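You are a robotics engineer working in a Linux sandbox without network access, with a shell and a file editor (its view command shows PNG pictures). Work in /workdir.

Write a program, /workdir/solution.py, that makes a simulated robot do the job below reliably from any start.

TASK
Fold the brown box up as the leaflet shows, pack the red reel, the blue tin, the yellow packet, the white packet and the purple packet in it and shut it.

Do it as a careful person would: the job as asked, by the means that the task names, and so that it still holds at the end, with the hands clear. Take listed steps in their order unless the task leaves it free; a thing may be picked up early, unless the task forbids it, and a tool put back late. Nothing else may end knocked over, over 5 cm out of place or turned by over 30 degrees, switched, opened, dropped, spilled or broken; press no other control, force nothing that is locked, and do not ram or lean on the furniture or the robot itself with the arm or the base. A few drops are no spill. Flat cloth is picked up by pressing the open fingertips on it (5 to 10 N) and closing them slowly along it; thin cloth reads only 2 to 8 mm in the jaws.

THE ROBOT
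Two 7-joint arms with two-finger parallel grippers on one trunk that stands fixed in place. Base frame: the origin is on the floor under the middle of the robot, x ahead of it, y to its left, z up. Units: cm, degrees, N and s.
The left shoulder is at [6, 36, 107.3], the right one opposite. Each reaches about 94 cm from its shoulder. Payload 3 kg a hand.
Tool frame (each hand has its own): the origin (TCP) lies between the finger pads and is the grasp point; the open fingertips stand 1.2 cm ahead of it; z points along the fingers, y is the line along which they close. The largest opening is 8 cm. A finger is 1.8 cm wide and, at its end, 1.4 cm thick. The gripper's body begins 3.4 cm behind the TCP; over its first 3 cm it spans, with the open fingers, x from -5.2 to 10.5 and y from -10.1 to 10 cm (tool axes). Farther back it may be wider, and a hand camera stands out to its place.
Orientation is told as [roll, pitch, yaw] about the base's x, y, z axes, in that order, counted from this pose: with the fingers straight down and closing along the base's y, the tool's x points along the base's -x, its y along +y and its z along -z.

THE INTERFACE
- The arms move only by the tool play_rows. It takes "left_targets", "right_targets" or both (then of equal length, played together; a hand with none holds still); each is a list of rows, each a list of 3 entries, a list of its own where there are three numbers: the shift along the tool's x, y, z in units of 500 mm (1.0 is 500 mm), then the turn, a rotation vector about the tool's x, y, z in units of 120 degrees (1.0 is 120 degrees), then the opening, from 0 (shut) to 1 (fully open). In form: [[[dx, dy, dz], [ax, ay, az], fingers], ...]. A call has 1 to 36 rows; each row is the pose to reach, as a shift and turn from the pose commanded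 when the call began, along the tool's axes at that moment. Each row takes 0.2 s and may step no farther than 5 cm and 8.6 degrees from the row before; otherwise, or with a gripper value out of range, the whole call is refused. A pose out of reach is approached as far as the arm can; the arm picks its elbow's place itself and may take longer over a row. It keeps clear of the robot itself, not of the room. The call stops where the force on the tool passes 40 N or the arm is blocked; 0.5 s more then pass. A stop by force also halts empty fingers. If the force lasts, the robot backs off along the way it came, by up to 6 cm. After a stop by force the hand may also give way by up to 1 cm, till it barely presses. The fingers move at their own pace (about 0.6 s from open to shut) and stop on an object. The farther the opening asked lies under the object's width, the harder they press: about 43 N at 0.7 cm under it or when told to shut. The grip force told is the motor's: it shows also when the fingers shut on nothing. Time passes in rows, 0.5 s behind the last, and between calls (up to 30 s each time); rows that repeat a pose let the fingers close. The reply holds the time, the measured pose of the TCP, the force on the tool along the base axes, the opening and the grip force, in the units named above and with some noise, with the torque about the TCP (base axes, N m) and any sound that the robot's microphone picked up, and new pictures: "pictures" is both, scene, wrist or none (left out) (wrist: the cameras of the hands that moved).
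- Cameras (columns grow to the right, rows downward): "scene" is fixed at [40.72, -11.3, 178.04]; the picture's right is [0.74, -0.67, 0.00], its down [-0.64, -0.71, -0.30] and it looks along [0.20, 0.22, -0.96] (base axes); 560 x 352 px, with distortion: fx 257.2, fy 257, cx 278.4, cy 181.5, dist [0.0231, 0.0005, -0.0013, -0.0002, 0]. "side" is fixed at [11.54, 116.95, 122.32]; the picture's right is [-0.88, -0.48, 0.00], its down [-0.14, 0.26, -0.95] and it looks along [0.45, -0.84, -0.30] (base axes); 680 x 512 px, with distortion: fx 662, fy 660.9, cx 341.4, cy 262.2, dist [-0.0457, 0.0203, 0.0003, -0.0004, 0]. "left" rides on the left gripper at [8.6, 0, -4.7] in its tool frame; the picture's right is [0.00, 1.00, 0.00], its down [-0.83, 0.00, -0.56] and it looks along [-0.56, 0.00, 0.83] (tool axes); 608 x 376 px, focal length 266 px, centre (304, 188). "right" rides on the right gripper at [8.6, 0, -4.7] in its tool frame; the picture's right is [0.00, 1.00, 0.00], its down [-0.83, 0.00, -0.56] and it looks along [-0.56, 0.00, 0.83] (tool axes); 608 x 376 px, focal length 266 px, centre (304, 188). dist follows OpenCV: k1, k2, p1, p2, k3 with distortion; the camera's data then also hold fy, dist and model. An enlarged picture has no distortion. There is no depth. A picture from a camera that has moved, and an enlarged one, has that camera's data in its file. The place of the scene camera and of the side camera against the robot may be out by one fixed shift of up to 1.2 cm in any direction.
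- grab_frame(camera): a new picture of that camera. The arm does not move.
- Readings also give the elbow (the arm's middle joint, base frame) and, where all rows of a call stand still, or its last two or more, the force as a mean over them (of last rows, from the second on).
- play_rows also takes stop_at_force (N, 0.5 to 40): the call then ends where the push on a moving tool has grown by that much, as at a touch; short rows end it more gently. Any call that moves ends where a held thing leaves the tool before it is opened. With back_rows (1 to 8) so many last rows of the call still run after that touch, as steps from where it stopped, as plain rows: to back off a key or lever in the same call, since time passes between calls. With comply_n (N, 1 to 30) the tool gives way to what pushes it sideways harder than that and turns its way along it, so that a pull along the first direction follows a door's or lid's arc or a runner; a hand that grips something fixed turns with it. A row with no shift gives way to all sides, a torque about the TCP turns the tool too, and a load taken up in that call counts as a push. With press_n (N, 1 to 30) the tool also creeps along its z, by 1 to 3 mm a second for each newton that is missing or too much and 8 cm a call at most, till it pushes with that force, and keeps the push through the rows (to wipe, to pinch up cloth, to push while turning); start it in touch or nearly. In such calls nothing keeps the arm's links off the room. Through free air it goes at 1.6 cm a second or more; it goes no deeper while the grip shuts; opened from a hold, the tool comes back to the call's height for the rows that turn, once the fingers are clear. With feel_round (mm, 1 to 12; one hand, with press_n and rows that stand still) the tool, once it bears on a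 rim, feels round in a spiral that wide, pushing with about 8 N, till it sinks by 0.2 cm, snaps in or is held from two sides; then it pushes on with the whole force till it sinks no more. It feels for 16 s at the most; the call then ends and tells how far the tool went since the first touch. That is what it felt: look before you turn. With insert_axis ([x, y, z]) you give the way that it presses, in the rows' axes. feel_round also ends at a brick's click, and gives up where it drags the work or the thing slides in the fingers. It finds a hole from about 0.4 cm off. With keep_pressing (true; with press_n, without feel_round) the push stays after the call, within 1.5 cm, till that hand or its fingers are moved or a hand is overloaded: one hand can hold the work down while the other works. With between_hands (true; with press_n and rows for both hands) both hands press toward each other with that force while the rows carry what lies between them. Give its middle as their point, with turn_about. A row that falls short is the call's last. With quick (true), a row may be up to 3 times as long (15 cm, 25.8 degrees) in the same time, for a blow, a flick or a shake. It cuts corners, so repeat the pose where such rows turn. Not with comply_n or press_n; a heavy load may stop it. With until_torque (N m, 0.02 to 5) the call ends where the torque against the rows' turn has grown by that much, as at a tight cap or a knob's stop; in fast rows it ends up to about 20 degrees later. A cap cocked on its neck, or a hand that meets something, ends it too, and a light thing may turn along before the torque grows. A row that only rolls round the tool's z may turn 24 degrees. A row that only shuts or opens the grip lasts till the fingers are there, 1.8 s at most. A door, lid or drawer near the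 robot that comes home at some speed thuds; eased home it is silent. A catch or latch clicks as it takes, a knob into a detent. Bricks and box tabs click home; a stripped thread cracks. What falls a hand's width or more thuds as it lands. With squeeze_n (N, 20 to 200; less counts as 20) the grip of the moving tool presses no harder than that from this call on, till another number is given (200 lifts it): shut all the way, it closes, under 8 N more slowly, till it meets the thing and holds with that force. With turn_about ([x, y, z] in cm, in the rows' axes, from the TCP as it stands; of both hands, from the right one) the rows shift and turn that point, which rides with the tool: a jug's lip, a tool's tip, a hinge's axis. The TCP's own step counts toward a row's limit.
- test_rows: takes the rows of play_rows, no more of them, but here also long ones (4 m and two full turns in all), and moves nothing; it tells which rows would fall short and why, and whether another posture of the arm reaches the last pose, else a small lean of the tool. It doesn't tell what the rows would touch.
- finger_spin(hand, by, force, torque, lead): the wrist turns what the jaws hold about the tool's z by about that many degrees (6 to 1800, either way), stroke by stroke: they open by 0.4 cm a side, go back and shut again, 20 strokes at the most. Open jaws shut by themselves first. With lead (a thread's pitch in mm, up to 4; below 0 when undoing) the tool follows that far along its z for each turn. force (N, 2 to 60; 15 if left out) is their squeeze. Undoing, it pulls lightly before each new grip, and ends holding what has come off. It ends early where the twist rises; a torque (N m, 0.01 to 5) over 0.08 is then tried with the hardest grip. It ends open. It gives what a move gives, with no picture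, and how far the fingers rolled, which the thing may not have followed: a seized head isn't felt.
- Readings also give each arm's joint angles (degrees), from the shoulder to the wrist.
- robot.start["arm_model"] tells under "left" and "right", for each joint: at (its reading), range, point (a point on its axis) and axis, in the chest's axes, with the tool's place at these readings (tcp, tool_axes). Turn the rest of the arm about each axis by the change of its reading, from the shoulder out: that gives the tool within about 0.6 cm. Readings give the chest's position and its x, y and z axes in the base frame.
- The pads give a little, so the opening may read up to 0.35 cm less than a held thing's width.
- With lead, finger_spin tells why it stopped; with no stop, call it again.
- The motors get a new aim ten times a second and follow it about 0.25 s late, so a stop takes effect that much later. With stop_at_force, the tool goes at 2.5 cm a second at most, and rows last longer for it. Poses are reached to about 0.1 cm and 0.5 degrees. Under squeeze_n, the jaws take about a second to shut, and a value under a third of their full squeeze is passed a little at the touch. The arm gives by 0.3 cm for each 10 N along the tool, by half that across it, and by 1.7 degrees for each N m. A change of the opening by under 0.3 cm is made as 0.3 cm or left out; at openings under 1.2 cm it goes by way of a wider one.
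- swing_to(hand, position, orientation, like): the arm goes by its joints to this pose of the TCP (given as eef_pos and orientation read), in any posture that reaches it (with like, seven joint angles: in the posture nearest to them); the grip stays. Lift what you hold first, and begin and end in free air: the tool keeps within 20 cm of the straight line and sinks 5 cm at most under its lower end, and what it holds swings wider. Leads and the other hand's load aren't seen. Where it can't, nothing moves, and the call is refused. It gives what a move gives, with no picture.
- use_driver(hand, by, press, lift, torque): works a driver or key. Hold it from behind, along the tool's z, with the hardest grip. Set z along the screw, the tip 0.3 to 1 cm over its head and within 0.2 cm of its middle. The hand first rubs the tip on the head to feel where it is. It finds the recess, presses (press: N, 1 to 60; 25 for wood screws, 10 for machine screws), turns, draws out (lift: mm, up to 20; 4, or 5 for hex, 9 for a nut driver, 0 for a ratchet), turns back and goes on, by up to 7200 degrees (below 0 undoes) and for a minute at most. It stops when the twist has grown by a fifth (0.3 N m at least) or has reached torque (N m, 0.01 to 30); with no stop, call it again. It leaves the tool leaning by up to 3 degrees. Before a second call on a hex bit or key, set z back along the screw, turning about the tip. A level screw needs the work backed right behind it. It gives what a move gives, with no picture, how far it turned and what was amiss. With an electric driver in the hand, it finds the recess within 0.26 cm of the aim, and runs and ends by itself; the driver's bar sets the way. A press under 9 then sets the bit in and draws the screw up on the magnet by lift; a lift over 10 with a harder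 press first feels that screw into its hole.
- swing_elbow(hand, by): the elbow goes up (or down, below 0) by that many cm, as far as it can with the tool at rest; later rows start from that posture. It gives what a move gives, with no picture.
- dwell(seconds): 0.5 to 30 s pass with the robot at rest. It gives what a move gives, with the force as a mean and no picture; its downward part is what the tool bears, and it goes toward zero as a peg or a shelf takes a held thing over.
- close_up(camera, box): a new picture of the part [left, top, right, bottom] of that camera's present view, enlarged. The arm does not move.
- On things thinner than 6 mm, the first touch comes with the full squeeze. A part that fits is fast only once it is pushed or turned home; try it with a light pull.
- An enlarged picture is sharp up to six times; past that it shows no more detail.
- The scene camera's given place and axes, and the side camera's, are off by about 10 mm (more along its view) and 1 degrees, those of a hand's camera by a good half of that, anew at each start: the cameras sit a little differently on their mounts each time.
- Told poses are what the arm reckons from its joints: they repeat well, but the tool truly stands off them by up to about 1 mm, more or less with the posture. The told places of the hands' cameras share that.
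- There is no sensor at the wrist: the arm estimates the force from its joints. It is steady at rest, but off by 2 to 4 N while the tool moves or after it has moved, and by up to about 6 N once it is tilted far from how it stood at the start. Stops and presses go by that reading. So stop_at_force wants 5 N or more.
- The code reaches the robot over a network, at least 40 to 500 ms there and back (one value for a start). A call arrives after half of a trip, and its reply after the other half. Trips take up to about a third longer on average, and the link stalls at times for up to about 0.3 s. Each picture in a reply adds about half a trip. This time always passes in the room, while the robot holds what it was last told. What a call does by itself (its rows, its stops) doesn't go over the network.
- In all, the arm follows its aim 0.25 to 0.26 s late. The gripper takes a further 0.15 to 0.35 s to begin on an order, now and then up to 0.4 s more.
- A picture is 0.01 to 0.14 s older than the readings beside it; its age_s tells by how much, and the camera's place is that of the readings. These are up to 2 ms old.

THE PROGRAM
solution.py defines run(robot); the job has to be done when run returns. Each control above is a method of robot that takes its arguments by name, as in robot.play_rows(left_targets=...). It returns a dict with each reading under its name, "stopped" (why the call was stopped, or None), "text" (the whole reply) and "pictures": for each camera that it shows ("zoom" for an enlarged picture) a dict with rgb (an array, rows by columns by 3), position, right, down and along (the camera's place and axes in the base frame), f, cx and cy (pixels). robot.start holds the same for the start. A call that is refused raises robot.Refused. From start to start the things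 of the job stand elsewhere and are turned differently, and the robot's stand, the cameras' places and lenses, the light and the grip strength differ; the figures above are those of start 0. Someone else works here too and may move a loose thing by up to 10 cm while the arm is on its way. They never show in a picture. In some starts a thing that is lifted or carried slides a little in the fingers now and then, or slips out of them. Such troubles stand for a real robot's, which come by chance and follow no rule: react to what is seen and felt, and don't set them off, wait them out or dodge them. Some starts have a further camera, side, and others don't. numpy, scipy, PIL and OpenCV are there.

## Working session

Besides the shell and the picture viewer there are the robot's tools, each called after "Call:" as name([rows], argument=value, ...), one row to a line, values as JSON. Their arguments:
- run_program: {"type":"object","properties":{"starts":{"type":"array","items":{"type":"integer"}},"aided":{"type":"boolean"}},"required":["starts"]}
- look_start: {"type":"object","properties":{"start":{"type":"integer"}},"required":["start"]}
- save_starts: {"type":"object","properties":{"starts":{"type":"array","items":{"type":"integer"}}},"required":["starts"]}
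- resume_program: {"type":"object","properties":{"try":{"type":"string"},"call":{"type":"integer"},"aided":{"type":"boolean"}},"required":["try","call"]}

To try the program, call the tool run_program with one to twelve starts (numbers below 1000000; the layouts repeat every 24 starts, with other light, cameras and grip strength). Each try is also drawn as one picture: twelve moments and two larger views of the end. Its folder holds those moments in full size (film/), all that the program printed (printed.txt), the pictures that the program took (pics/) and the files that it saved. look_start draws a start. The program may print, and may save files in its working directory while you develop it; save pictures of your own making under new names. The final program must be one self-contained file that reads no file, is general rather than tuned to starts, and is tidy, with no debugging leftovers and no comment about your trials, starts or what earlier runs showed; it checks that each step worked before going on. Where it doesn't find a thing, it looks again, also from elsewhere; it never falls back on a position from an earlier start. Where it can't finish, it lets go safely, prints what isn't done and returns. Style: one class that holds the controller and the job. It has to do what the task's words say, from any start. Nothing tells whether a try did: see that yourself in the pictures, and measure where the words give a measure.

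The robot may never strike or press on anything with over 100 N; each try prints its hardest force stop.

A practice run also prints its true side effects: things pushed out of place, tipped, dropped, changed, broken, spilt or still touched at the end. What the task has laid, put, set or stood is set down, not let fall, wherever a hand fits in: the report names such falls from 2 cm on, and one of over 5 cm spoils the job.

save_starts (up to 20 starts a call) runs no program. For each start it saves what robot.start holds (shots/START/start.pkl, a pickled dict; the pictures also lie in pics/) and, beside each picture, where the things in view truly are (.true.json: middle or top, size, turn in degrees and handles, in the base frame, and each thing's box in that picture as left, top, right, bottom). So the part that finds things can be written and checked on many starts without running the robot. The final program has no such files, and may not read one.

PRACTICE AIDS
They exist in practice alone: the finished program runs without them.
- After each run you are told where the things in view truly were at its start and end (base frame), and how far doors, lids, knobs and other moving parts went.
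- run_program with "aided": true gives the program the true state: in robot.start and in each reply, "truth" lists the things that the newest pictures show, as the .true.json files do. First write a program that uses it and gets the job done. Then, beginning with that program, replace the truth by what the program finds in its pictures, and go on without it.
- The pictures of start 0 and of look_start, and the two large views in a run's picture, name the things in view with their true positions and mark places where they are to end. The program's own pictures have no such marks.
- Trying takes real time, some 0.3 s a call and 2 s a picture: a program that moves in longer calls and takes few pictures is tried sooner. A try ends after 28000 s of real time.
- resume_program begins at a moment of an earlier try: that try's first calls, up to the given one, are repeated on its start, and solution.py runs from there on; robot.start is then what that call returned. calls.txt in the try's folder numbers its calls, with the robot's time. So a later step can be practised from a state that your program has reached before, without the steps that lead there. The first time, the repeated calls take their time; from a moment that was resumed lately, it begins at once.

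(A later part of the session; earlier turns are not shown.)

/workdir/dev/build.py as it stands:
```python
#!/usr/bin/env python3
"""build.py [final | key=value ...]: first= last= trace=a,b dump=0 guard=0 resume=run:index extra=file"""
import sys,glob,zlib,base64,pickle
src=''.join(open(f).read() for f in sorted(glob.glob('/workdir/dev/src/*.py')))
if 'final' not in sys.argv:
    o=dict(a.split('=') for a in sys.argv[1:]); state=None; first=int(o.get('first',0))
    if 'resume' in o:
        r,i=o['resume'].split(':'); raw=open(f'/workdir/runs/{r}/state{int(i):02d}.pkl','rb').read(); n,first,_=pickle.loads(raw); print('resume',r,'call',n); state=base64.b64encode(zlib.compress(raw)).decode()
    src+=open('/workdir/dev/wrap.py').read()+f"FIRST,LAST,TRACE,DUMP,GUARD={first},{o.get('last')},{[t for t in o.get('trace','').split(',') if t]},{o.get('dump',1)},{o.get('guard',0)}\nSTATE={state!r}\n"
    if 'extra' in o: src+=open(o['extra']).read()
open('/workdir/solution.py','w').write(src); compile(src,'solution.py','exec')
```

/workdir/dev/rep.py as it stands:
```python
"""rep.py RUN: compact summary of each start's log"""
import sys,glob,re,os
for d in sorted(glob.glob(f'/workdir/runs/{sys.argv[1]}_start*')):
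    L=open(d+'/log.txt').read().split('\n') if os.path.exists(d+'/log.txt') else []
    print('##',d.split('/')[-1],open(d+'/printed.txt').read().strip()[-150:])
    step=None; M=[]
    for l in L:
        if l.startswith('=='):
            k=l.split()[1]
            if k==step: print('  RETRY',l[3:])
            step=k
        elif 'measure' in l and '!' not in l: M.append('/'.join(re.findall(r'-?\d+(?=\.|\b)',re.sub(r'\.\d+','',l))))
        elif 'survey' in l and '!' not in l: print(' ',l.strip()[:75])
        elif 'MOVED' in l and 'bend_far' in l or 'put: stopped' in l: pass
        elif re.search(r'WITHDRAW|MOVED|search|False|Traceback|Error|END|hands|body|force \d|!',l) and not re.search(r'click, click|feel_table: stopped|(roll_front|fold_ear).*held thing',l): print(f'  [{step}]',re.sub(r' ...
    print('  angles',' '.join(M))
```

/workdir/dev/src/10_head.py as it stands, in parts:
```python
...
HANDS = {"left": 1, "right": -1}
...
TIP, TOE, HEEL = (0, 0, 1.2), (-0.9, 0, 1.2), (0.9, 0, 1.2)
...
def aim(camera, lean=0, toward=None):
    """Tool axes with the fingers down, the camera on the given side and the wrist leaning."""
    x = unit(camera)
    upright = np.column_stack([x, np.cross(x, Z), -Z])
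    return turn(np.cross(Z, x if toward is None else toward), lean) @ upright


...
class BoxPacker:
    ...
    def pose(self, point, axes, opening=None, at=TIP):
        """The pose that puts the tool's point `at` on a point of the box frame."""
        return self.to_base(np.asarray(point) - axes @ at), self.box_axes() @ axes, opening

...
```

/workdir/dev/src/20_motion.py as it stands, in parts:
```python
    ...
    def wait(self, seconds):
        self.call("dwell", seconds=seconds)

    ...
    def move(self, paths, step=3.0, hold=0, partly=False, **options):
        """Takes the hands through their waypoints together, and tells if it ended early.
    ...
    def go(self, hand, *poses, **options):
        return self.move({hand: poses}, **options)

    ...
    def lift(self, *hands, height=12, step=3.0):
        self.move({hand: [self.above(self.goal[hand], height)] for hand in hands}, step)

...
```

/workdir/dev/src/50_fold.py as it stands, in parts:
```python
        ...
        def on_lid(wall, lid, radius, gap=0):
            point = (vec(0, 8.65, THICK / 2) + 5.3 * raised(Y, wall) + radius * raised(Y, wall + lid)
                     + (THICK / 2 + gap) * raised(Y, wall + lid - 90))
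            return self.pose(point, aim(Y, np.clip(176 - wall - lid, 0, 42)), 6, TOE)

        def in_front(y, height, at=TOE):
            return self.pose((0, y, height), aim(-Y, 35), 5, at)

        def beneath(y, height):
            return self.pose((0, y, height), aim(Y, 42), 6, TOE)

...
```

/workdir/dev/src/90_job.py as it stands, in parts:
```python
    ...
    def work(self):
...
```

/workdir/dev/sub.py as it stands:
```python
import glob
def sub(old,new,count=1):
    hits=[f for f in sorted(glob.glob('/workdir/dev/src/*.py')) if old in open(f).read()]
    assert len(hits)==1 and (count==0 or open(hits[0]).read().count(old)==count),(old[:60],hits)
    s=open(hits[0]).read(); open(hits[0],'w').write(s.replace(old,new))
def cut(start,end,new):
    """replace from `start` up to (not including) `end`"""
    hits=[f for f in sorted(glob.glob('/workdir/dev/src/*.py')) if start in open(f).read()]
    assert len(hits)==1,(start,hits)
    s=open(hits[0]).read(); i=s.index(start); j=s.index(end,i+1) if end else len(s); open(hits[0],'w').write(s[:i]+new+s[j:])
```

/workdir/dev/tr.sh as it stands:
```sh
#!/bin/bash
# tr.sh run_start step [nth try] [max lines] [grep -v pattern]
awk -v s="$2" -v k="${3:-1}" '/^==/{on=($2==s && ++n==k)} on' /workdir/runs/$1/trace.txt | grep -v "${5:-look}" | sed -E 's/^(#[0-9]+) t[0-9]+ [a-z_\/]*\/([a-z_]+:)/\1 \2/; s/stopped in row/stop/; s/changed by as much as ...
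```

Call:
run_program(starts=[26,28,30,31,33,34], aided=true)

```text
start 26: the program ran to its end; ended at 1197 s after 522 calls; force stops 4, the hardest at 50 N; side effects: parcel lid is still touched; picture: runs/073_start26/film.png
truly, at the start (base frame, cm): brown box middle [65.5, -5.1, 74.1], turned 163.0 degrees; red reel middle [54.5, 26.0, 74.9], turned -163.0 degrees; brown box inside top [65.5, -5.3, 74.3], turned 163.0 degrees; blue tin middle [71.3, 38.0, 74.9], turned 32.0 degrees; yellow packet middle [85.9, 16.3, 74.9], turned 38.0 degrees; white packet middle [70.6, -45.6, 74.8], turned -75.0 degrees; purple packet middle [56.9, -49.0, 74.9], turned 76.0 degrees; brown box lid middle [59.0, -26.3, 74.1], turned to 0.0 degrees (shut 90.0, open 0.0); brown box right lid wing middle [47.7, -23.1, 74.1], turned to 0.0 degrees (shut 90.0, open 0.0); brown box lid flap middle [55.9, -36.2, 74.1], turned to 0.0 degrees (shut 90.0, open 0.0); brown box back wall middle [62.2, -15.9, 74.1], turned to -0.0 degrees (shut 90.0, open 0.0); brown box left lid wing middle [70.1, -30.1, 74.1], turned to 0.0 degrees (shut 90.0, open 0.0); brown box right back ear middle [50.0, -12.1, 74.1], turned to 0.0 degrees (shut 90.0, open 0.0); brown box right front ear middle [56.6, 9.4, 74.1], turned to -0.0 degrees (shut 90.0, open 0.0); brown box left back ear middle [74.4, -19.7, 74.1], turned to 0.0 degrees (shut 90.0, open 0.0); brown box inner wall middle [70.6, 11.4, 74.1], turned to -0.0 degrees (shut 90.0, open 0.0)
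truly, at the end (base frame, cm): brown box middle [51.3, 5.3, 74.1], turned 179.0 degrees; red reel middle [55.4, 1.0, 75.2], turned 156.0 degrees; brown box inside top [51.3, 5.2, 74.3], turned 179.0 degrees; blue tin middle [47.0, 1.2, 75.2], turned -9.0 degrees; yellow packet middle [46.2, 8.1, 75.2], turned -91.0 degrees; white packet middle [51.5, 7.1, 75.1], turned 90.0 degrees; purple packet middle [56.7, 8.1, 75.2], turned 89.0 degrees; brown box lid middle [51.2, -2.5, 85.9], turned to 59.1 degrees (shut 90.0, open 0.0); brown box wall top middle [51.4, 13.7, 79.5], turned to 89.6 degrees (shut 90.0, open 0.0); brown box front wall middle [51.4, 14.0, 76.8], turned to 89.5 degrees (shut 90.0, open 0.0); brown box inner wall middle [51.4, 13.3, 76.8], turned to 89.7 degrees (shut 90.0, open 0.0); brown box back wall middle [51.2, -4.8, 76.4], turned to 57.5 degrees (shut 90.0, open 0.0); brown box left lid wing middle [60.7, -0.6, 85.3], turned to 95.0 degrees (shut 90.0, open 0.0); brown box right lid wing middle [41.7, -0.4, 85.3], turned to 94.4 degrees (shut 90.0, open 0.0); brown box lid flap middle [51.3, 1.9, 95.3], turned to -5.0 degrees (shut 90.0, open 0.0); brown box left back ear middle [58.4, -2.8, 76.8], turned to 96.0 degrees (shut 90.0, open 0.0)
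truly, parts that move: brown box lid turns from 90 (shut) to 0 (open) degrees: 0 at the start, -1.8 to 90.9 on the way, 59.1 at the end; brown box right lid wing turns from 90 (shut) to 0 (open) degrees: 0 at the start, 0 to 160.8 on the way, 94.4 at the end; brown box lid flap turns from 90 (shut) to 0 (open) degrees: 0 at the start, -43 to 134.8 on the way, -5 at the end; brown box back wall turns from 90 (shut) to 0 (open) degrees: -0 at the start, -0 to 90.7 on the way, 57.5 at the end; brown box left lid wing turns from 90 (shut) to 0 (open) degrees: 0 at the start, 0 to 161.6 on the way, 95 at the end; brown box right back ear turns from 90 (shut) to 0 (open) degrees: 0 at the start, -24.8 to 162.3 on the way, 100.7 at the end; brown box right front ear turns from 90 (shut) to 0 (open) degrees: -0 at the start, -24.8 to 146.2 on the way, 89.6 at the end; brown box left back ear turns from 90 (shut) to 0 (open) degrees: 0 at the start, -26.1 to 163.4 on the way, 96 at the end
Stopped, as a hand was stopped. Not done: shut the box, push the box onto the table

start 28: the program ran to its end; ended at 1147 s after 468 calls; force stops 0; side effects: none; picture: runs/073_start28/film.png
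truly, at the start (base frame, cm): brown box middle [64.2, 3.2, 74.1], turned 161.0 degrees; red reel middle [55.6, 26.4, 74.9], turned 90.0 degrees; brown box inside top [64.2, 3.0, 74.3], turned 161.0 degrees; blue tin middle [66.7, 38.0, 74.9], turned -33.0 degrees; yellow packet middle [91.9, 35.4, 74.9], turned -98.0 degrees; white packet middle [78.7, -37.1, 74.8], turned -37.0 degrees; purple packet middle [69.5, -40.9, 74.9], turned 125.0 degrees; brown box left lid wing middle [68.0, -21.9, 74.1], turned to 0.0 degrees (shut 90.0, open 0.0); brown box left back ear middle [72.6, -11.6, 74.1], turned to 0.0 degrees (shut 90.0, open 0.0); brown box lid middle [57.0, -17.7, 74.1], turned to 0.0 degrees (shut 90.0, open 0.0); brown box right front ear middle [55.8, 18.0, 74.1], turned to -0.0 degrees (shut 90.0, open 0.0); brown box back wall middle [60.5, -7.5, 74.1], turned to -0.0 degrees (shut 90.0, open 0.0); brown box lid flap middle [53.6, -27.5, 74.1], turned to 0.0 degrees (shut 90.0, open 0.0); brown box inner wall middle [69.9, 19.5, 74.1], turned to -0.0 degrees (shut 90.0, open 0.0); brown box wall top middle [68.9, 16.7, 74.1], turned to -0.0 degrees (shut 90.0, open 0.0); brown box front wall middle [68.0, 13.9, 74.1], turned to -0.0 degrees (shut 90.0, open 0.0)
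truly, at the end (base frame, cm): brown box middle [58.1, 3.7, 74.1], turned 180.0 degrees; red reel middle [62.3, -0.6, 75.2], turned 50.0 degrees; brown box inside top [58.1, 3.5, 74.3], turned 180.0 degrees; blue tin middle [53.9, -0.3, 75.2], turned -74.0 degrees; yellow packet middle [53.1, 6.3, 75.2], turned -88.0 degrees; white packet middle [58.0, 5.3, 75.1], turned 90.0 degrees; purple packet middle [63.2, 6.5, 75.2], turned 90.0 degrees; brown box wall top middle [58.2, 12.0, 79.5], turned to 89.8 degrees (shut 90.0, open 0.0); brown box lid flap middle [58.2, 11.2, 77.7], turned to 88.7 degrees (shut 90.0, open 0.0); brown box front wall middle [58.2, 12.4, 76.8], turned to 89.5 degrees (shut 90.0, open 0.0); brown box inner wall middle [58.2, 11.7, 76.8], turned to 89.5 degrees (shut 90.0, open 0.0); brown box left front ear middle [65.4, 12.0, 76.8], turned to 89.6 degrees (shut 90.0, open 0.0); brown box right front ear middle [50.9, 12.1, 76.8], turned to 89.6 degrees (shut 90.0, open 0.0); brown box lid middle [58.1, 3.0, 79.7], turned to 90.9 degrees (shut 90.0, open 0.0); brown box left lid wing middle [67.6, 3.3, 77.6], turned to 96.8 degrees (shut 90.0, open 0.0); brown box left side middle [68.3, 3.6, 76.8], turned to 90.2 degrees (shut 90.0, open 0.0)
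truly, parts that move: brown box left lid wing turns from 90 (shut) to 0 (open) degrees: 0 at the start, 0 to 164.2 on the way, 96.8 at the end; brown box left back ear turns from 90 (shut) to 0 (open) degrees: 0 at the start, -25.6 to 162.8 on the way, 92.5 at the end; brown box lid turns from 90 (shut) to 0 (open) degrees: 0 at the start, -1.9 to 91.7 on the way, 90.9 at the end; brown box right front ear turns from 90 (shut) to 0 (open) degrees: -0 at the start, -24.8 to 144.4 on the way, 89.6 at the end; brown box back wall turns from 90 (shut) to 0 (open) degrees: -0 at the start, -0 to 90.7 on the way, 87.6 at the end; brown box lid flap turns from 90 (shut) to 0 (open) degrees: 0 at the start, 0 to 136.2 on the way, 88.7 at the end; brown box inner wall turns from 90 (shut) to 0 (open) degrees: -0 at the start, -0 to 109.5 on the way, 89.5 at the end; brown box wall top turns from 90 (shut) to 0 (open) degrees: -0 at the start, -0 to 98.3 on the way, 89.8 at the end
The box is folded, packed and shut.

start 30: the program ran to its end; ended at 1062 s after 444 calls; force stops 0; side effects: none; picture: runs/073_start30/film.png
truly, at the start (base frame, cm): brown box middle [68.2, 1.3, 74.1], turned -164.0 degrees; red reel middle [60.1, 30.5, 74.9], turned -17.0 degrees; brown box inside top [68.2, 1.2, 74.3], turned -164.0 degrees; blue tin middle [69.2, 33.6, 74.9], turned -117.0 degrees; yellow packet middle [85.4, 23.1, 74.9], turned -50.0 degrees; white packet middle [81.8, -36.7, 74.8], turned 180.0 degrees; purple packet middle [74.4, -44.0, 74.9], turned -171.0 degrees; brown box inner wall middle [63.5, 17.9, 74.1], turned to -0.0 degrees (shut 90.0, open 0.0); brown box wall top middle [64.3, 15.1, 74.1], turned to -0.0 degrees (shut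 90.0, open 0.0); brown box front wall middle [65.1, 12.2, 74.1], turned to -0.0 degrees (shut 90.0, open 0.0); brown box right lid wing middle [62.9, -23.5, 74.1], turned to 0.0 degrees (shut 90.0, open 0.0); brown box right front ear middle [52.8, 8.7, 74.1], turned to -0.0 degrees (shut 90.0, open 0.0); brown box right back ear middle [58.9, -13.0, 74.1], turned to 0.0 degrees (shut 90.0, open 0.0); brown box left front ear middle [77.5, 15.6, 74.1], turned to -0.0 degrees (shut 90.0, open 0.0); brown box lid middle [74.2, -20.0, 74.1], turned to 0.0 degrees (shut 90.0, open 0.0); brown box right side middle [55.8, -2.1, 74.1], turned to 0.0 degrees (shut 90.0, open 0.0)
truly, at the end (base frame, cm): brown box middle [58.0, 3.5, 74.1], turned 180.0 degrees; red reel middle [62.1, -0.8, 75.2], turned -88.0 degrees; brown box inside top [58.0, 3.3, 74.3], turned 180.0 degrees; blue tin middle [53.8, -0.7, 75.2], turned -158.0 degrees; yellow packet middle [53.0, 6.2, 75.2], turned -90.0 degrees; white packet middle [57.9, 5.1, 75.1], turned -89.0 degrees; purple packet middle [63.2, 6.1, 75.2], turned -91.0 degrees; brown box wall top middle [58.1, 11.8, 79.5], turned to 89.7 degrees (shut 90.0, open 0.0); brown box lid flap middle [58.1, 11.0, 77.8], turned to 88.9 degrees (shut 90.0, open 0.0); brown box front wall middle [58.1, 12.1, 76.8], turned to 89.5 degrees (shut 90.0, open 0.0); brown box inner wall middle [58.1, 11.4, 76.8], turned to 89.5 degrees (shut 90.0, open 0.0); brown box left front ear middle [65.3, 11.7, 76.8], turned to 89.6 degrees (shut 90.0, open 0.0); brown box right front ear middle [50.9, 11.9, 76.8], turned to 89.6 degrees (shut 90.0, open 0.0); brown box lid middle [58.0, 2.7, 79.7], turned to 90.6 degrees (shut 90.0, open 0.0); brown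 box left lid wing middle [67.5, 3.1, 77.7], turned to 96.8 degrees (shut 90.0, open 0.0); brown box left side middle [68.2, 3.4, 76.8], turned to 90.3 degrees (shut 90.0, open 0.0)
truly, parts that move: brown box inner wall turns from 90 (shut) to 0 (open) degrees: -0 at the start, -0.1 to 109.3 on the way, 89.5 at the end; brown box wall top turns from 90 (shut) to 0 (open) degrees: -0 at the start, -0.2 to 97.7 on the way, 89.7 at the end; brown box front wall turns from 90 (shut) to 0 (open) degrees: -0 at the start, -0 to 90.6 on the way, 89.5 at the end; brown box right lid wing turns from 90 (shut) to 0 (open) degrees: 0 at the start, 0 to 159.6 on the way, 94 at the end; brown box right front ear turns from 90 (shut) to 0 (open) degrees: -0 at the start, -24.8 to 146.2 on the way, 89.6 at the end; brown box right back ear turns from 90 (shut) to 0 (open) degrees: 0 at the start, -24.8 to 160.8 on the way, 90.6 at the end; brown box left front ear turns from 90 (shut) to 0 (open) degrees: -0 at the start, -25.5 to 140.6 on the way, 89.6 at the end; brown box lid turns from 90 (shut) to 0 (open) degrees: 0 at the start, -1.7 to 91.7 on the way, 90.6 at the end
The box is folded, packed and shut.

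start 31: the program ran to its end; ended at 1185 s after 499 calls; force stops 3, the hardest at 42 N; side effects: none; picture: runs/073_start31/film.png
truly, at the start (base frame, cm): brown box middle [68.6, -15.7, 74.1], turned 7.0 degrees; red reel middle [52.6, 21.6, 74.9], turned 175.0 degrees; brown box inside top [68.6, -15.5, 74.3], turned 7.0 degrees; blue tin middle [67.1, 29.2, 74.9], turned 21.0 degrees; yellow packet middle [54.1, 30.0, 74.9], turned -96.0 degrees; white packet middle [69.0, -42.6, 74.8], turned 116.0 degrees; purple packet middle [76.4, -52.7, 74.9], turned 46.0 degrees; brown box left front ear middle [57.3, -28.4, 74.1], turned to -0.0 degrees (shut 90.0, open 0.0); brown box left lid wing middle [54.2, 5.2, 74.1], turned to 0.0 degrees (shut 90.0, open 0.0); brown box lid flap middle [64.6, 16.6, 74.1], turned to 0.0 degrees (shut 90.0, open 0.0); brown box lid middle [65.9, 6.3, 74.1], turned to 0.0 degrees (shut 90.0, open 0.0); brown box inner wall middle [70.7, -32.8, 74.1], turned to -0.0 degrees (shut 90.0, open 0.0); brown box wall top middle [70.4, -29.9, 74.1], turned to -0.0 degrees (shut 90.0, open 0.0); brown box left side middle [55.9, -17.2, 74.1], turned to 0.0 degrees (shut 90.0, open 0.0); brown box front wall middle [70.0, -26.9, 74.1], turned to -0.0 degrees (shut 90.0, open 0.0); brown box left back ear middle [54.5, -6.1, 74.1], turned to 0.0 degrees (shut 90.0, open 0.0)
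truly, at the end (base frame, cm): brown box middle [58.2, 3.8, 74.1], turned 179.0 degrees; red reel middle [62.5, -0.5, 75.2], turned 134.0 degrees; brown box inside top [58.2, 3.6, 74.3], turned 179.0 degrees; blue tin middle [54.1, -0.3, 75.2], turned -20.0 degrees; yellow packet middle [53.0, 6.7, 75.2], turned -91.0 degrees; white packet middle [57.9, 5.6, 75.1], turned -91.0 degrees; purple packet middle [63.5, 6.7, 75.2], turned 89.0 degrees; brown box wall top middle [58.4, 12.1, 79.5], turned to 90.3 degrees (shut 90.0, open 0.0); brown box lid flap middle [58.4, 11.3, 77.6], turned to 88.5 degrees (shut 90.0, open 0.0); brown box front wall middle [58.4, 12.5, 76.8], turned to 89.5 degrees (shut 90.0, open 0.0); brown box inner wall middle [58.4, 11.7, 76.8], turned to 88.9 degrees (shut 90.0, open 0.0); brown box left front ear middle [65.6, 12.0, 76.8], turned to 89.6 degrees (shut 90.0, open 0.0); brown box right front ear middle [51.2, 12.3, 76.8], turned to 89.6 degrees (shut 90.0, open 0.0); brown box lid middle [58.2, 3.1, 79.6], turned to 91.1 degrees (shut 90.0, open 0.0); brown box left lid wing middle [67.7, 3.2, 77.6], turned to 96.7 degrees (shut 90.0, open 0.0); brown box left side middle [68.3, 3.5, 76.8], turned to 90.4 degrees (shut 90.0, open 0.0)
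truly, parts that move: brown box left front ear turns from 90 (shut) to 0 (open) degrees: -0 at the start, -26.9 to 143.4 on the way, 89.6 at the end; brown box left lid wing turns from 90 (shut) to 0 (open) degrees: 0 at the start, 0 to 164.3 on the way, 96.7 at the end; brown box lid flap turns from 90 (shut) to 0 (open) degrees: 0 at the start, 0 to 131.9 on the way, 88.5 at the end; brown box lid turns from 90 (shut) to 0 (open) degrees: 0 at the start, -1.7 to 91.7 on the way, 91.1 at the end; brown box inner wall turns from 90 (shut) to 0 (open) degrees: -0 at the start, -0 to 109.2 on the way, 88.9 at the end; brown box wall top turns from 90 (shut) to 0 (open) degrees: -0 at the start, -0 to 98.1 on the way, 90.3 at the end; brown box left side turns from 90 (shut) to 0 (open) degrees: 0 at the start, 0 to 145.9 on the way, 90.4 at the end; brown box front wall turns from 90 (shut) to 0 (open) degrees: -0 at the start, -0 to 90.8 on the way, 89.5 at the end
The box is folded, packed and shut.

start 33: the program ran to its end; ended at 1249 s after 476 calls; force stops 1, the hardest at 40 N; side effects: none; picture: runs/073_start33/film.png
truly, at the start (base frame, cm): brown box middle [66.5, 3.1, 74.1], turned 153.0 degrees; red reel middle [76.9, 34.7, 74.9], turned -82.0 degrees; brown box inside top [66.4, 2.9, 74.3], turned 153.0 degrees; blue tin middle [93.0, 42.9, 74.9], turned 72.0 degrees; yellow packet middle [64.1, 34.8, 74.9], turned -116.0 degrees; white packet middle [90.7, -40.4, 74.8], turned -73.0 degrees; purple packet middle [64.8, -38.3, 74.9], turned -97.0 degrees; brown box lid flap middle [51.8, -25.9, 74.1], turned to 0.0 degrees (shut 90.0, open 0.0); brown box lid middle [56.5, -16.7, 74.1], turned to -0.0 degrees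 (shut 90.0, open 0.0); brown box right lid wing middle [45.8, -11.6, 74.1], turned to 0.0 degrees (shut 90.0, open 0.0); brown box left lid wing middle [66.8, -22.3, 74.1], turned to 0.0 degrees (shut 90.0, open 0.0); brown box right front ear middle [60.2, 18.9, 74.1], turned to -0.0 degrees (shut 90.0, open 0.0); brown box back wall middle [61.3, -7.0, 74.1], turned to -0.0 degrees (shut 90.0, open 0.0); brown box inner wall middle [74.3, 18.5, 74.1], turned to -0.0 degrees (shut 90.0, open 0.0); brown box wall top middle [73.0, 15.8, 74.1], turned to -0.0 degrees (shut 90.0, open 0.0); brown box right back ear middle [50.0, -1.2, 74.1], turned to 0.0 degrees (shut 90.0, open 0.0)
truly, at the end (base frame, cm): brown box middle [63.0, 3.7, 74.1], turned 180.0 degrees; red reel middle [67.4, -0.6, 75.2], turned -123.0 degrees; brown box inside top [63.0, 3.5, 74.3], turned 180.0 degrees; blue tin middle [58.8, -0.6, 75.2], turned 31.0 degrees; yellow packet middle [58.0, 6.6, 75.2], turned -92.0 degrees; white packet middle [63.1, 5.4, 75.1], turned 90.0 degrees; purple packet middle [68.4, 6.6, 75.2], turned -90.0 degrees; brown box wall top middle [63.1, 12.0, 79.5], turned to 89.9 degrees (shut 90.0, open 0.0); brown box lid flap middle [63.1, 11.2, 77.9], turned to 89.3 degrees (shut 90.0, open 0.0); brown box front wall middle [63.1, 12.4, 76.8], turned to 89.5 degrees (shut 90.0, open 0.0); brown box inner wall middle [63.1, 11.7, 76.8], turned to 89.4 degrees (shut 90.0, open 0.0); brown box left front ear middle [70.3, 12.0, 76.8], turned to 89.6 degrees (shut 90.0, open 0.0); brown box right front ear middle [55.9, 12.1, 76.8], turned to 89.6 degrees (shut 90.0, open 0.0); brown box lid middle [63.0, 3.0, 79.8], turned to 90.1 degrees (shut 90.0, open 0.0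); brown box left lid wing middle [72.5, 3.3, 77.8], turned to 97.2 degrees (shut 90.0, open 0.0); brown box left side middle [73.2, 3.6, 76.8], turned to 90.5 degrees (shut 90.0, open 0.0)
truly, parts that move: brown box lid flap turns from 90 (shut) to 0 (open) degrees: 0 at the start, 0 to 136.6 on the way, 89.3 at the end; brown box lid turns from 90 (shut) to 0 (open) degrees: -0 at the start, -1.8 to 91.7 on the way, 90.1 at the end; brown box right lid wing turns from 90 (shut) to 0 (open) degrees: 0 at the start, 0 to 158.5 on the way, 93.9 at the end; brown box left lid wing turns from 90 (shut) to 0 (open) degrees: 0 at the start, 0 to 164.5 on the way, 97.2 at the end; brown box right front ear turns from 90 (shut) to 0 (open) degrees: -0 at the start, -25.9 to 145.7 on the way, 89.6 at the end; brown box back wall turns from 90 (shut) to 0 (open) degrees: -0 at the start, -0 to 90.7 on the way, 87.5 at the end; brown box inner wall turns from 90 (shut) to 0 (open) degrees: -0 at the start, -0 to 109.9 on the way, 89.4 at the end; brown box wall top turns from 90 (shut) to 0 (open) degrees: -0 at the start, -0 to 98.6 on the way, 89.9 at the end
The box is folded, packed and shut.

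start 34: the program ran to its end; ended at 1347 s after 488 calls; force stops 2, the hardest at 42 N; side effects: none; picture: runs/073_start34/film.png
truly, at the start (base frame, cm): brown box middle [62.7, 7.9, 74.1], turned 167.0 degrees; red reel middle [82.7, 36.7, 74.9], turned -134.0 degrees; brown box inside top [62.6, 7.8, 74.3], turned 167.0 degrees; blue tin middle [65.1, 38.8, 74.9], turned 79.0 degrees; yellow packet middle [60.3, 51.4, 74.9], turned 111.0 degrees; white packet middle [59.3, -43.6, 74.8], turned -60.0 degrees; purple packet middle [80.1, -14.3, 74.9], turned -37.0 degrees; brown box right front ear middle [52.8, 21.8, 74.1], turned to -0.0 degrees (shut 90.0, open 0.0); brown box inner wall middle [66.7, 24.7, 74.1], turned to -0.0 degrees (shut 90.0, open 0.0); brown box wall top middle [66.0, 21.9, 74.1], turned to -0.0 degrees (shut 90.0, open 0.0); brown box front wall middle [65.3, 18.9, 74.1], turned to -0.0 degrees (shut 90.0, open 0.0); brown box left lid wing middle [68.9, -16.7, 74.1], turned to 0.0 degrees (shut 90.0, open 0.0); brown box lid middle [57.6, -13.6, 74.1], turned to 0.0 degrees (shut 90.0, open 0.0); brown box right side middle [50.2, 10.9, 74.1], turned to 0.0 degrees (shut 90.0, open 0.0); brown box left back ear middle [72.5, -6.0, 74.1], turned to 0.0 degrees (shut 90.0, open 0.0); brown box back wall middle [60.1, -3.1, 74.1], turned to -0.0 degrees (shut 90.0, open 0.0)
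truly, at the end (base frame, cm): brown box middle [58.6, 3.7, 74.1], turned 179.0 degrees; red reel middle [62.5, -0.6, 75.2], turned -174.0 degrees; brown box inside top [58.6, 3.6, 74.3], turned 179.0 degrees; blue tin middle [54.1, -0.5, 75.2], turned 38.0 degrees; yellow packet middle [53.4, 6.5, 75.2], turned 94.0 degrees; white packet middle [58.7, 5.5, 75.1], turned 89.0 degrees; purple packet middle [64.1, 6.7, 75.2], turned -90.0 degrees; brown box wall top middle [58.7, 12.1, 79.5], turned to 89.6 degrees (shut 90.0, open 0.0); brown box lid flap middle [58.7, 11.3, 77.6], turned to 88.5 degrees (shut 90.0, open 0.0); brown box front wall middle [58.7, 12.4, 76.8], turned to 89.5 degrees (shut 90.0, open 0.0); brown box inner wall middle [58.7, 11.7, 76.8], turned to 89.6 degrees (shut 90.0, open 0.0); brown box left front ear middle [65.9, 12.0, 76.8], turned to 89.6 degrees (shut 90.0, open 0.0); brown box right front ear middle [51.5, 12.2, 76.8], turned to 89.6 degrees (shut 90.0, open 0.0); brown box lid middle [58.6, 3.0, 79.6], turned to 91.0 degrees (shut 90.0, open 0.0); brown box left lid wing middle [68.1, 3.3, 77.6], turned to 97.0 degrees (shut 90.0, open 0.0); brown box left side middle [68.8, 3.6, 76.8], turned to 90.4 degrees (shut 90.0, open 0.0)
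truly, parts that move: brown box right front ear turns from 90 (shut) to 0 (open) degrees: -0 at the start, -24.5 to 145.5 on the way, 89.6 at the end; brown box inner wall turns from 90 (shut) to 0 (open) degrees: -0 at the start, -0 to 109.3 on the way, 89.6 at the end; brown box wall top turns from 90 (shut) to 0 (open) degrees: -0 at the start, -0 to 97.8 on the way, 89.6 at the end; brown box front wall turns from 90 (shut) to 0 (open) degrees: -0 at the start, -0.7 to 90.5 on the way, 89.5 at the end; brown box left lid wing turns from 90 (shut) to 0 (open) degrees: 0 at the start, 0 to 163.6 on the way, 97 at the end; brown box lid turns from 90 (shut) to 0 (open) degrees: 0 at the start, -2.2 to 91.7 on the way, 91 at the end; brown box right side turns from 90 (shut) to 0 (open) degrees: 0 at the start, 0 to 145.1 on the way, 89.8 at the end; brown box left back ear turns from 90 (shut) to 0 (open) degrees: 0 at the start, -27.2 to 161 on the way, 93.1 at the end
The box is folded, packed and shut.
```

```bash
cd /workdir; python3 dev/rep.py 073 | cut -c1-180 | head -70
```

```text
## 073_start26 Stopped, as a hand was stopped. Not done: shut the box, push the box onto the table
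  #23 t34 survey [ 65.6   -5.06 162.74] table 74.05 edge 46.24 n[1841] [65.6,
  [3] #99 ! fold_side/crease: stopped in row 4 (right hand): passed its limit at 40 N
  [3] #102 WITHDRAW a hand was stopped ['f', 'fold', 'fold_side', 'crease', 'go', 'move']
  RETRY 3 fold the near side (call 106, t 244)
  [8] #230 force 35 in roll_front/latch_front
  [9] #247 force 35 in fold_wing/crease/bend_far
  [9] #248 force 34 in fold_wing/crease/bend_far
  [18] #452 MOVED brown box [50.8, 2.4, 74.1] -> [50.9, 3.9, 74.1] in shut
  [18] #460 WITHDRAW the lid doesn't stay folded ['attempt', 'f', 'fold']
  RETRY 18 shut the box (call 464, t 1105)
  [18] #475 ! shut: stopped in row 9 (right hand): passed its limit at 41 N
  [18] #478 WITHDRAW a hand was stopped ['attempt', 'f', 'fold', 'shut', 'go', 'move']
  RETRY 18 shut the box (call 482, t 1135)
  [18] #494 force 37 in shut
  [18] #495 ! shut: stopped in row 2 (right hand): passed its limit at 50 N
  [18] #498 WITHDRAW a hand was stopped ['attempt', 'f', 'fold', 'shut', 'go', 'move']
  RETRY 18 shut the box (call 502, t 1166)
  [18] #514 ! shut: stopped in row 9 (right hand): passed its limit at 42 N
  [18] #517 WITHDRAW a hand was stopped ['attempt', 'f', 'fold', 'shut', 'go', 'move']
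  [18] END call 521 t 1197
  angles 84/84 72 84 80/80 84/85 92 92 92/89 96/95 92/94 72/78 36 0/53 64/53 72/55 72/56
## 073_start28 The box is folded, packed and shut.
  #23 t36 survey [ 64.3    3.11 160.75] table 74.02 edge 46.17 n[1719] [64.3,
  [14] #335 MOVED purple packet [69.5, -40.9, 74.9] -> [62.5, -41.0, 74.9] in pack/pick
  [14] #336 ! pack/pick: stopped in row 4 (right hand): changed by as much as was asked
  [14] #336 WITHDRAW something is in the way of the purple packet ['pack', 'pick']
  [14] search purple packet
  [19] END call 468 t 1146
  angles 84/84 84 84/83 80/84 96 92 96/89 96/96 92/94 72/79 36 92/91
## 073_start30 The box is folded, packed and shut.
  #23 t33 survey [ 68.2    1.34 195.62] table 73.98 edge 46.14 n[1804] [68.2,
  [8] #207 force 36 in roll_front/latch_front
  [9] #224 force 34 in fold_wing/crease/bend_far
  [9] #226 force 35 in fold_wing/crease/bend_far
  [9] #227 force 34 in fold_wing/crease/bend_far/wait
  [18] #425 MOVED brown box [50.6, 2.0, 74.1] -> [50.7, 3.5, 74.1] in shut
  [19] END call 443 t 1062
  angles 84/84 80 80/81 84/85 96 92 92/89 96/97 92/94 72/78 36 92/91
## 073_start31 The box is folded, packed and shut.
  #23 t35 survey [ 68.71 -15.75   7.  ] table 74.07 edge 46.21 n[1810] [68.7,
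  [1] #50 ! clear_table/lay_out/drag: stopped in row 13 (right hand): passed its limit at 40 N
  [1] #53 WITHDRAW a hand was stopped ['attempt', 'f', 'clear_table', 'lay_out', 'drag', 'move']
  RETRY 1 lay the blank out (call 57, t 124)
  [2] #129 ! fold_side/crease: stopped in row 2 (left hand): passed its limit at 40 N
  [2] #132 WITHDRAW a hand was stopped ['attempt', 'f', 'fold', 'fold_side', 'crease', 'move']
  RETRY 2 fold the far side (call 136, t 306)
  [8] #251 ! roll_front/latch_front: stopped in row 6 (left hand): passed its limit at 42 N
  [18] #481 MOVED brown box [50.9, 2.3, 74.1] -> [50.9, 3.9, 74.1] in shut
  [19] END call 499 t 1185
  angles 84/84 88/86 80 80/79 88/85 92 100 96/89 92/96 88/94 76/76 36 92/91
## 073_start33 The box is folded, packed and shut.
  #23 t39 survey [ 66.57   3.13 153.05] table 74.06 edge 51.19 n[1784] [66.5,
  [3] #119 ! fold_side/crease: stopped in row 2 (right hand): passed its limit at 40 N
  [3] #122 WITHDRAW a hand was stopped ['attempt', 'f', 'fold', 'fold_side', 'crease', 'move']
  RETRY 3 fold the near side (call 126, t 324)
  [18] #458 MOVED brown box [55.7, 2.2, 74.1] -> [55.8, 3.7, 74.1] in shut
  [19] END call 476 t 1248
  angles 88/85 84 84 84/85 84/84 92 92 100/89 100/97 112/94 76/79 36 92/91
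## 073_start34 The box is folded, packed and shut.
  #23 t45 survey [ 62.71   7.96 166.67] table 74.04 edge 46.14 n[1724] [62.7,
  [3] #98 ! fold_side/crease: stopped in row 4 (right hand): passed its limit at 42 N
  [3] #101 WITHDRAW a hand was stopped ['f', 'fold', 'fold_side', 'crease', 'go', 'move']
  [3] #103 MOVED brown box [52.0, 2.0, 74.1] -> [54.4, 1.8, 74.1] in withdraw/withdraw/lift
  RETRY 3 fold the near side (call 105, t 290)
  [5] #151 MOVED brown box [50.5, 2.0, 74.1] -> [52.7, -0.4, 74.2] in fold_ear
  [5] #151 ! fold_ear: stopped in row 12 (right hand): passed its limit at 40 N
  [5] #154 WITHDRAW a hand was stopped ['attempt', 'f', 'fold', 'fold_ear', 'go', 'move']
  RETRY 5 fold the near front ear (call 158, t 418)
  [19] END call 488 t 1345
```

```bash
cd /workdir && cp solution.py /tmp/dev073.py && python3 dev/build.py final && cp solution.py dev/good073.py && dev/tr.sh 073_start26 18 1 16 | tail -12; dev/tr.sh 073_start30 18 1 16 | tail -10; dev/tr.sh 073_start26 18 2 14 | tail -9
```

```text
#443 t1057 travel:329 L(0.0,-11.2,4.5) F0,1,2 w4.9 e35 R(-0.1,31.7,4.9) F3,0,0 w6.0 e35 
#444 t1059 shut:1171 L(0.0,-9.6,4.6) F1,-1,0 w4.9 e34 
#445 t1064 shut:1172 R(-0.0,10.7,9.7) F3,1,-2 w6.0 e38 BaWa=82 Li=4
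#446 t1066 shut:1174 R(-0.1,8.1,8.2) F1,6,2 w6.0 e40 B50.8,2.2,74.1,179,0 BaWa=91 Li=18
#447 t1068 shut:1175 R(-0.1,7.2,7.7) F0,4,3 w6.0 e40 Li=35 rBaEa=97
#448 t1069 shut:1176 R(-0.0,5.8,6.9) F1,4,2 w6.0 e12 B50.7,2.2,74.1,179,0 Li=64
#449 t1074 shut:1177 L(0.1,-7.8,8.1) F-1,-2,0 w4.9 e33 Li=61 LiFl=104
#450 t1075 shut:1178 L(0.1,-8.2,6.7) F0,-1,0 w4.9 e33 R(-0.1,5.5,6.9) F4,7,11 w6.0 e5 B50.8,2.4,74.1,180,0 Li=67
#451 t1077 shut:1179 L(0.0,-11.7,8.5) F0,2,0 w4.9 e32 Li=75 LiFl=63 rBaEa=95
#452 t1080 shut:1180 R(-0.2,3.5,5.9) F1,6,9 w6.0 e2 B50.9,3.9,74.1,179,0 Li=85 LiFl=45 rBaEa=97
#453 t1086 shut:1182 L(0.1,-5.2,6.3) F5,2,23 w4.9 e33 Li=89 LiFl=-4 rBaEa=95
#454 t1092 wait:1183 L(0.1,-5.1,6.0) F1,4,16 w4.9 e34 R(-0.2,3.6,5.6) F-2,4,5 w6.0 e2 Li=91 LiFl=-43
#418 t1006 shut:1172 R(-0.0,10.6,9.6) F-1,0,1 w6.1 e38 BaWa=82 Li=4
#419 t1008 shut:1174 R(-0.0,8.1,8.1) F-1,5,4 w6.1 e39 B50.7,2.0,74.1,180,0 BaWa=91 Li=18 rBaEa=96
#420 t1009 shut:1175 R(-0.1,7.2,7.6) F-1,2,4 w6.1 e40 B50.6,2.0,74.1,180,0 Li=37
#421 t1011 shut:1176 R(-0.0,5.8,6.8) F0,1,2 w6.1 e12 B50.6,1.9,74.1,180,0 lBaEa=97 Li=67
#422 t1015 shut:1177 L(0.1,-7.8,8.1) F0,-4,2 w5.1 e32 lBaEa=96 LiFl=106 rBaEa=94
#423 t1017 shut:1178 L(0.0,-8.2,6.7) F0,-5,0 w5.1 e33 R(-0.0,5.6,6.3) F0,5,6 w6.1 e5 B50.6,2.0,74.1,180,0 Li=77
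#424 t1019 shut:1179 L(0.1,-11.7,8.5) F-1,-1,2 w5.1 e32 LiFl=97
#425 t1022 shut:1180 R(-0.1,3.6,5.5) F0,3,10 w6.0 e3 B50.7,3.5,74.1,180,0 Li=92 LiFl=89
#426 t1027 shut:1182 L(0.0,-5.2,5.6) F-1,-2,3 w5.1 e34 
#427 t1034 wait:1183 L(0.0,-5.2,5.6) F-1,-2,3 w5.1 e34 R(-0.1,3.5,5.5) F0,3,9 w6.0 e3 
#471 swing:368 R(-0.0,31.7,11.1) F1,-2,-2 w6.0 e31 
#472 t1118 travel:329 L(-0.0,-11.2,4.5) F0,0,1 w5.1 e49 R(0.0,31.6,4.9) F0,0,1 w6.0 e35 lBaEa=90 rBaEa=89
#473 t1120 shut:1171 L(-0.0,-9.6,4.4) F0,-1,0 w5.1 e48 
#474 t1125 shut:1172 R(0.1,10.7,9.6) F-2,0,-1 w6.0 e37 BaWa=55
#475 t1127 shut:1174 R(-0.1,8.6,9.3) F0,3,2 w6.0 e39 B51.0,4.5,74.1,179,0 BaWa=62 lBaEa=94 Li=60 rBaEa=94 ! stop 9 (right hand): passed its limit at 41 N 
#479 grip:1286 L(-0.1,-9.8,4.6) F0,-2,0 w8.0 e48 lBaEa=96 rBaEa=97
#480 lift:1287 L(-0.1,-9.7,11.0) F0,0,0 w8.0 e50 
#481 grip:1286 R(-0.1,8.6,9.2) F2,0,-2 w8.0 e39 
#482 lift:1287 R(-0.1,8.6,11.0) F-1,0,1 w8.0 e38 BaWa=57 rBaEa=95
```

```bash
cd /workdir && f(){ grep -B$3 "^#$2 " runs/073_start$1/trace.txt | sed -E 's/^(#[0-9]+) t[0-9]+ [a-z_\/]*\/([a-z_]+:)/\1 \2/; s/stopped in row/stop/; s/-0([, ])/0\1/g; s/ e[0-9-]+//g' | cut -c1-170; echo; }; f 26 99 2; f 34 98 2; f 33 119 4; f 31 129 3; f 31 50 1; f 34 151 2
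```

```text
#97 t226 crease:999 R(-4.6,1.1,0.3) F5,5,24 w8.0 B50.9,1.9,74.1,178,0 
#98 t234 crease:1000 L(8.1,0.0,3.2) F2,2,4 w3.1 B51.0,1.9,74.1,178,0 rBaEa=-4 rSi=129
#99 t235 crease:1000 L(7.4,0.0,2.8) F0,1,5 w3.1 B51.3,1.9,74.1,178,0 rFrEa=-5 rSi=137 ! stop 4 (right hand): passed its limit at 40 N 

#96 t268 crease:999 R(-4.5,1.0,0.3) F6,8,25 w7.9 B50.6,2.0,74.1,179,0 
#97 t276 crease:1000 L(8.1,0.0,3.1) F1,1,4 w3.1 B50.7,2.1,74.1,179,0 rBaEa=-5 rSi=129
#98 t277 crease:1000 L(7.4,0.1,2.7) F-1,-1,3 w3.1 B51.1,2.1,74.2,179,0 rFrEa=-5 rSi=137 ! stop 4 (right hand): passed its limit at 42 N 

#115 t302 crease:1000 L(8.0,0.1,3.2) F3,1,6 w3.1 B56.0,2.1,74.1,178,0 rBaEa=-5 rSi=129
#116 t304 crease:1000 L(6.7,0.1,2.5) F14,-2,5 w3.1 B56.4,2.0,74.1,178,0 rBaEa=-20 rFrEa=-20 rSi=144
#117 wait:1003 L(6.6,0.1,2.5) F12,0,5 w3.1 R(-5.1,1.0,0.4) F-6,1,21 w7.9 rBaEa=-24 rFrEa=-24
#118 t313 crease:1005 L(12.4,-0.1,3.9) F-2,0,1 w3.1 B56.4,2.0,74.1,177,0 rBaEa=-10 rFrEa=-10 rSi=85
#119 t314 crease:1007 L(12.5,-0.0,4.0) F1,0,2 w3.1 R(-5.0,1.0,0.5) F0,1,3 w7.9 B56.3,2.0,74.1,177,0  ! stop 2 (right hand): passed its limit at 40 N 

#126 t288 crease:1000 R(-6.8,5.2,2.6) F-13,1,2 w3.0 B50.4,2.0,74.1,178,0 BaWa=4 lBaEa=-21 lFrEa=-21 lSi=145
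#127 wait:1003 L(2.7,1.2,0.3) F9,-3,26 w7.8 R(-6.6,5.2,2.6) F-10,2,1 w3.0 lBaEa=-26 lFrEa=-26
#128 t297 crease:1005 R(-12.4,5.0,4.1) F-1,-2,0 w3.0 B50.4,2.0,74.1,179,0 lBaEa=-12 lFrEa=-12 lSi=85
#129 t298 crease:1007 L(2.6,1.1,0.4) F1,1,0 w7.8 R(-12.7,5.0,4.8) F1,-1,0 w3.0 B50.5,2.0,74.1,179,0  ! stop 2 (left hand): passed its limit at 40 N 

#49 drag:812 L(13.0,10.1,0.3) F-2,2,10 w0.0 R(-13.0,0.1,0.3) F-3,3,12 w0.0 B60.0,-10.1,74.1,47,0 
#50 drag:817 L(13.4,5.6,0.3) F0,2,1 w0.0 R(-14.5,4.1,0.3) F1,3,0 w0.9 B61.4,-7.2,74.2,74,0  ! stop 13 (right hand): passed its limit at 40 N 

#149 t401 fold_ear:1046 R(0.0,6.9,0.3) F4,4,18 w7.8 B50.5,2.0,74.1,-180,0 
#150 t403 fold_ear:1047 L(15.2,-11.8,3.2) F-2,-1,-2 w1.7 
#151 t407 fold_ear:1048 L(9.6,-9.9,3.5) F-3,1,-1 w4.5 B52.7,-0.4,74.2,177,0 rFrEa=30 rSi=90 ! stop 12 (right hand): passed its limit at 40 N 
```

```bash
cd /workdir && cat > /tmp/ed.py <<'EOF'
import sys; sys.path.insert(0,'/workdir/dev')
from sub import sub,cut
sub("(-1 - 3.5 * out[0], 1), aim(-out), 8)","(-1 - 3.5 * out[0], 1), aim(-out, 8), 8)")
sub("aim(X * HANDS[hold]), 8)","aim(X * HANDS[hold], -8), 8)")
sub("return self.pose(chosen[hand] - depth * Z, aim(HANDS[hand] * apart), 0)","return self.pose(chosen[hand] - depth * Z, aim(HANDS[hand] * apart, 8), 0, HEEL)")
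sub("axes @ (HEEL if lean else TIP), axes, 0","axes @ HEEL, axes, 0")
sub("np.clip(2.6 * (farthest - 74), 0, 31)","np.clip(2.6 * (farthest - 74), 6, 31)")
cut("        self.go(\"right\", *(beneath(y, z)",None,'''        if self.angles["lid"] > 45:
            self.go("right", beneath(15, 7), step=1.5)
            self.go("right", *(on_lid(wall, 62, 3) for wall in range(50, 91, 10)), step=0.5, hold=1)
        else:
            self.go("right", beneath(22, 5.5), beneath(18.5, 7.7), beneath(14, 9.5),
                    beneath(10, 10.2), step=1.2)
            self.go("right", on_lid(90, 5, 4.5), on_lid(90, 25, 4.1), on_lid(90, 42, 4.5),
                    on_lid(90, 55, 5.3), step=0.5)
        self.go("right", on_lid(90, 68, 6), step=0.4, hold=1)
        self.go("left", in_front(-13, 5.5), in_front(-13, 15), in_front(-8.8, 15), step=1.5)
        self.go("left", in_front(-9.8, 10.2), in_front(-8.8, 9.2), in_front(-6.8, 9.2), step=0.5,
                hold=1)
        self.move({"left": [in_front(-7, 7.1)], "right": [on_lid(90, 79, 6.2)]}, step=0.3, hold=2)
        self.go("left", in_front(-11, 9), step=0.6)
        self.go("right", on_lid(90, 84, 6.3), on_lid(90, 90, 6.6), on_lid(90, 90, 7, -0.4),
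                step=0.3, hold=2)
        self.go("left", in_front(-6.7, 9, HEEL), in_front(-6.7, 5.0, HEEL), step=0.4, hold=2)
        self.wait(6)
        self.lift("left", "right", height=14, step=1)
''')
EOF
python3 /tmp/ed.py && Q=1 IK=1 GEO=1 EDGE=46.0 python3 dev/dry.py 0 13 | grep -v "! " | grep "limit\|shut\|reach\|apart\|camera\|block\|arm" | grep -v roll_front | head -20; Q=1 IK=1 EDGE=51.3 python3 dev/dry.py 0 7 | grep "limit\|reach"; grep -n "^== 18" runs/073_start26/log.txt | head -2
cat > dev/x_retry.py <<'EOF'

def MAIN(d):
    d.n=463; d.unfinished='lid'; d.work()
EOF
python3 dev/build.py dump=1 resume=073_start26:18 extra=dev/x_retry.py
```

```text
The box is folded, packed and shut.
  near fold the far back ear fold_ear left block far front ear 0.3
  near fold the near back ear fold_ear left block far front ear 0.3
  limit fold the near front ear left 11 fold_ear/travel J4 [-71.  30.  86. 163. -63.  19. -16.]
  limit fold the back right 14 raise_back/travel J4 [ -98.   30.   86.  160.   11.   25. -111.]
   reach 70.4 right fold_side/crease
88:== 18 shut the box (call 439, t 1047)
94:== 18 shut the box (call 464, t 1105)
resume 073_start26 call 439
```

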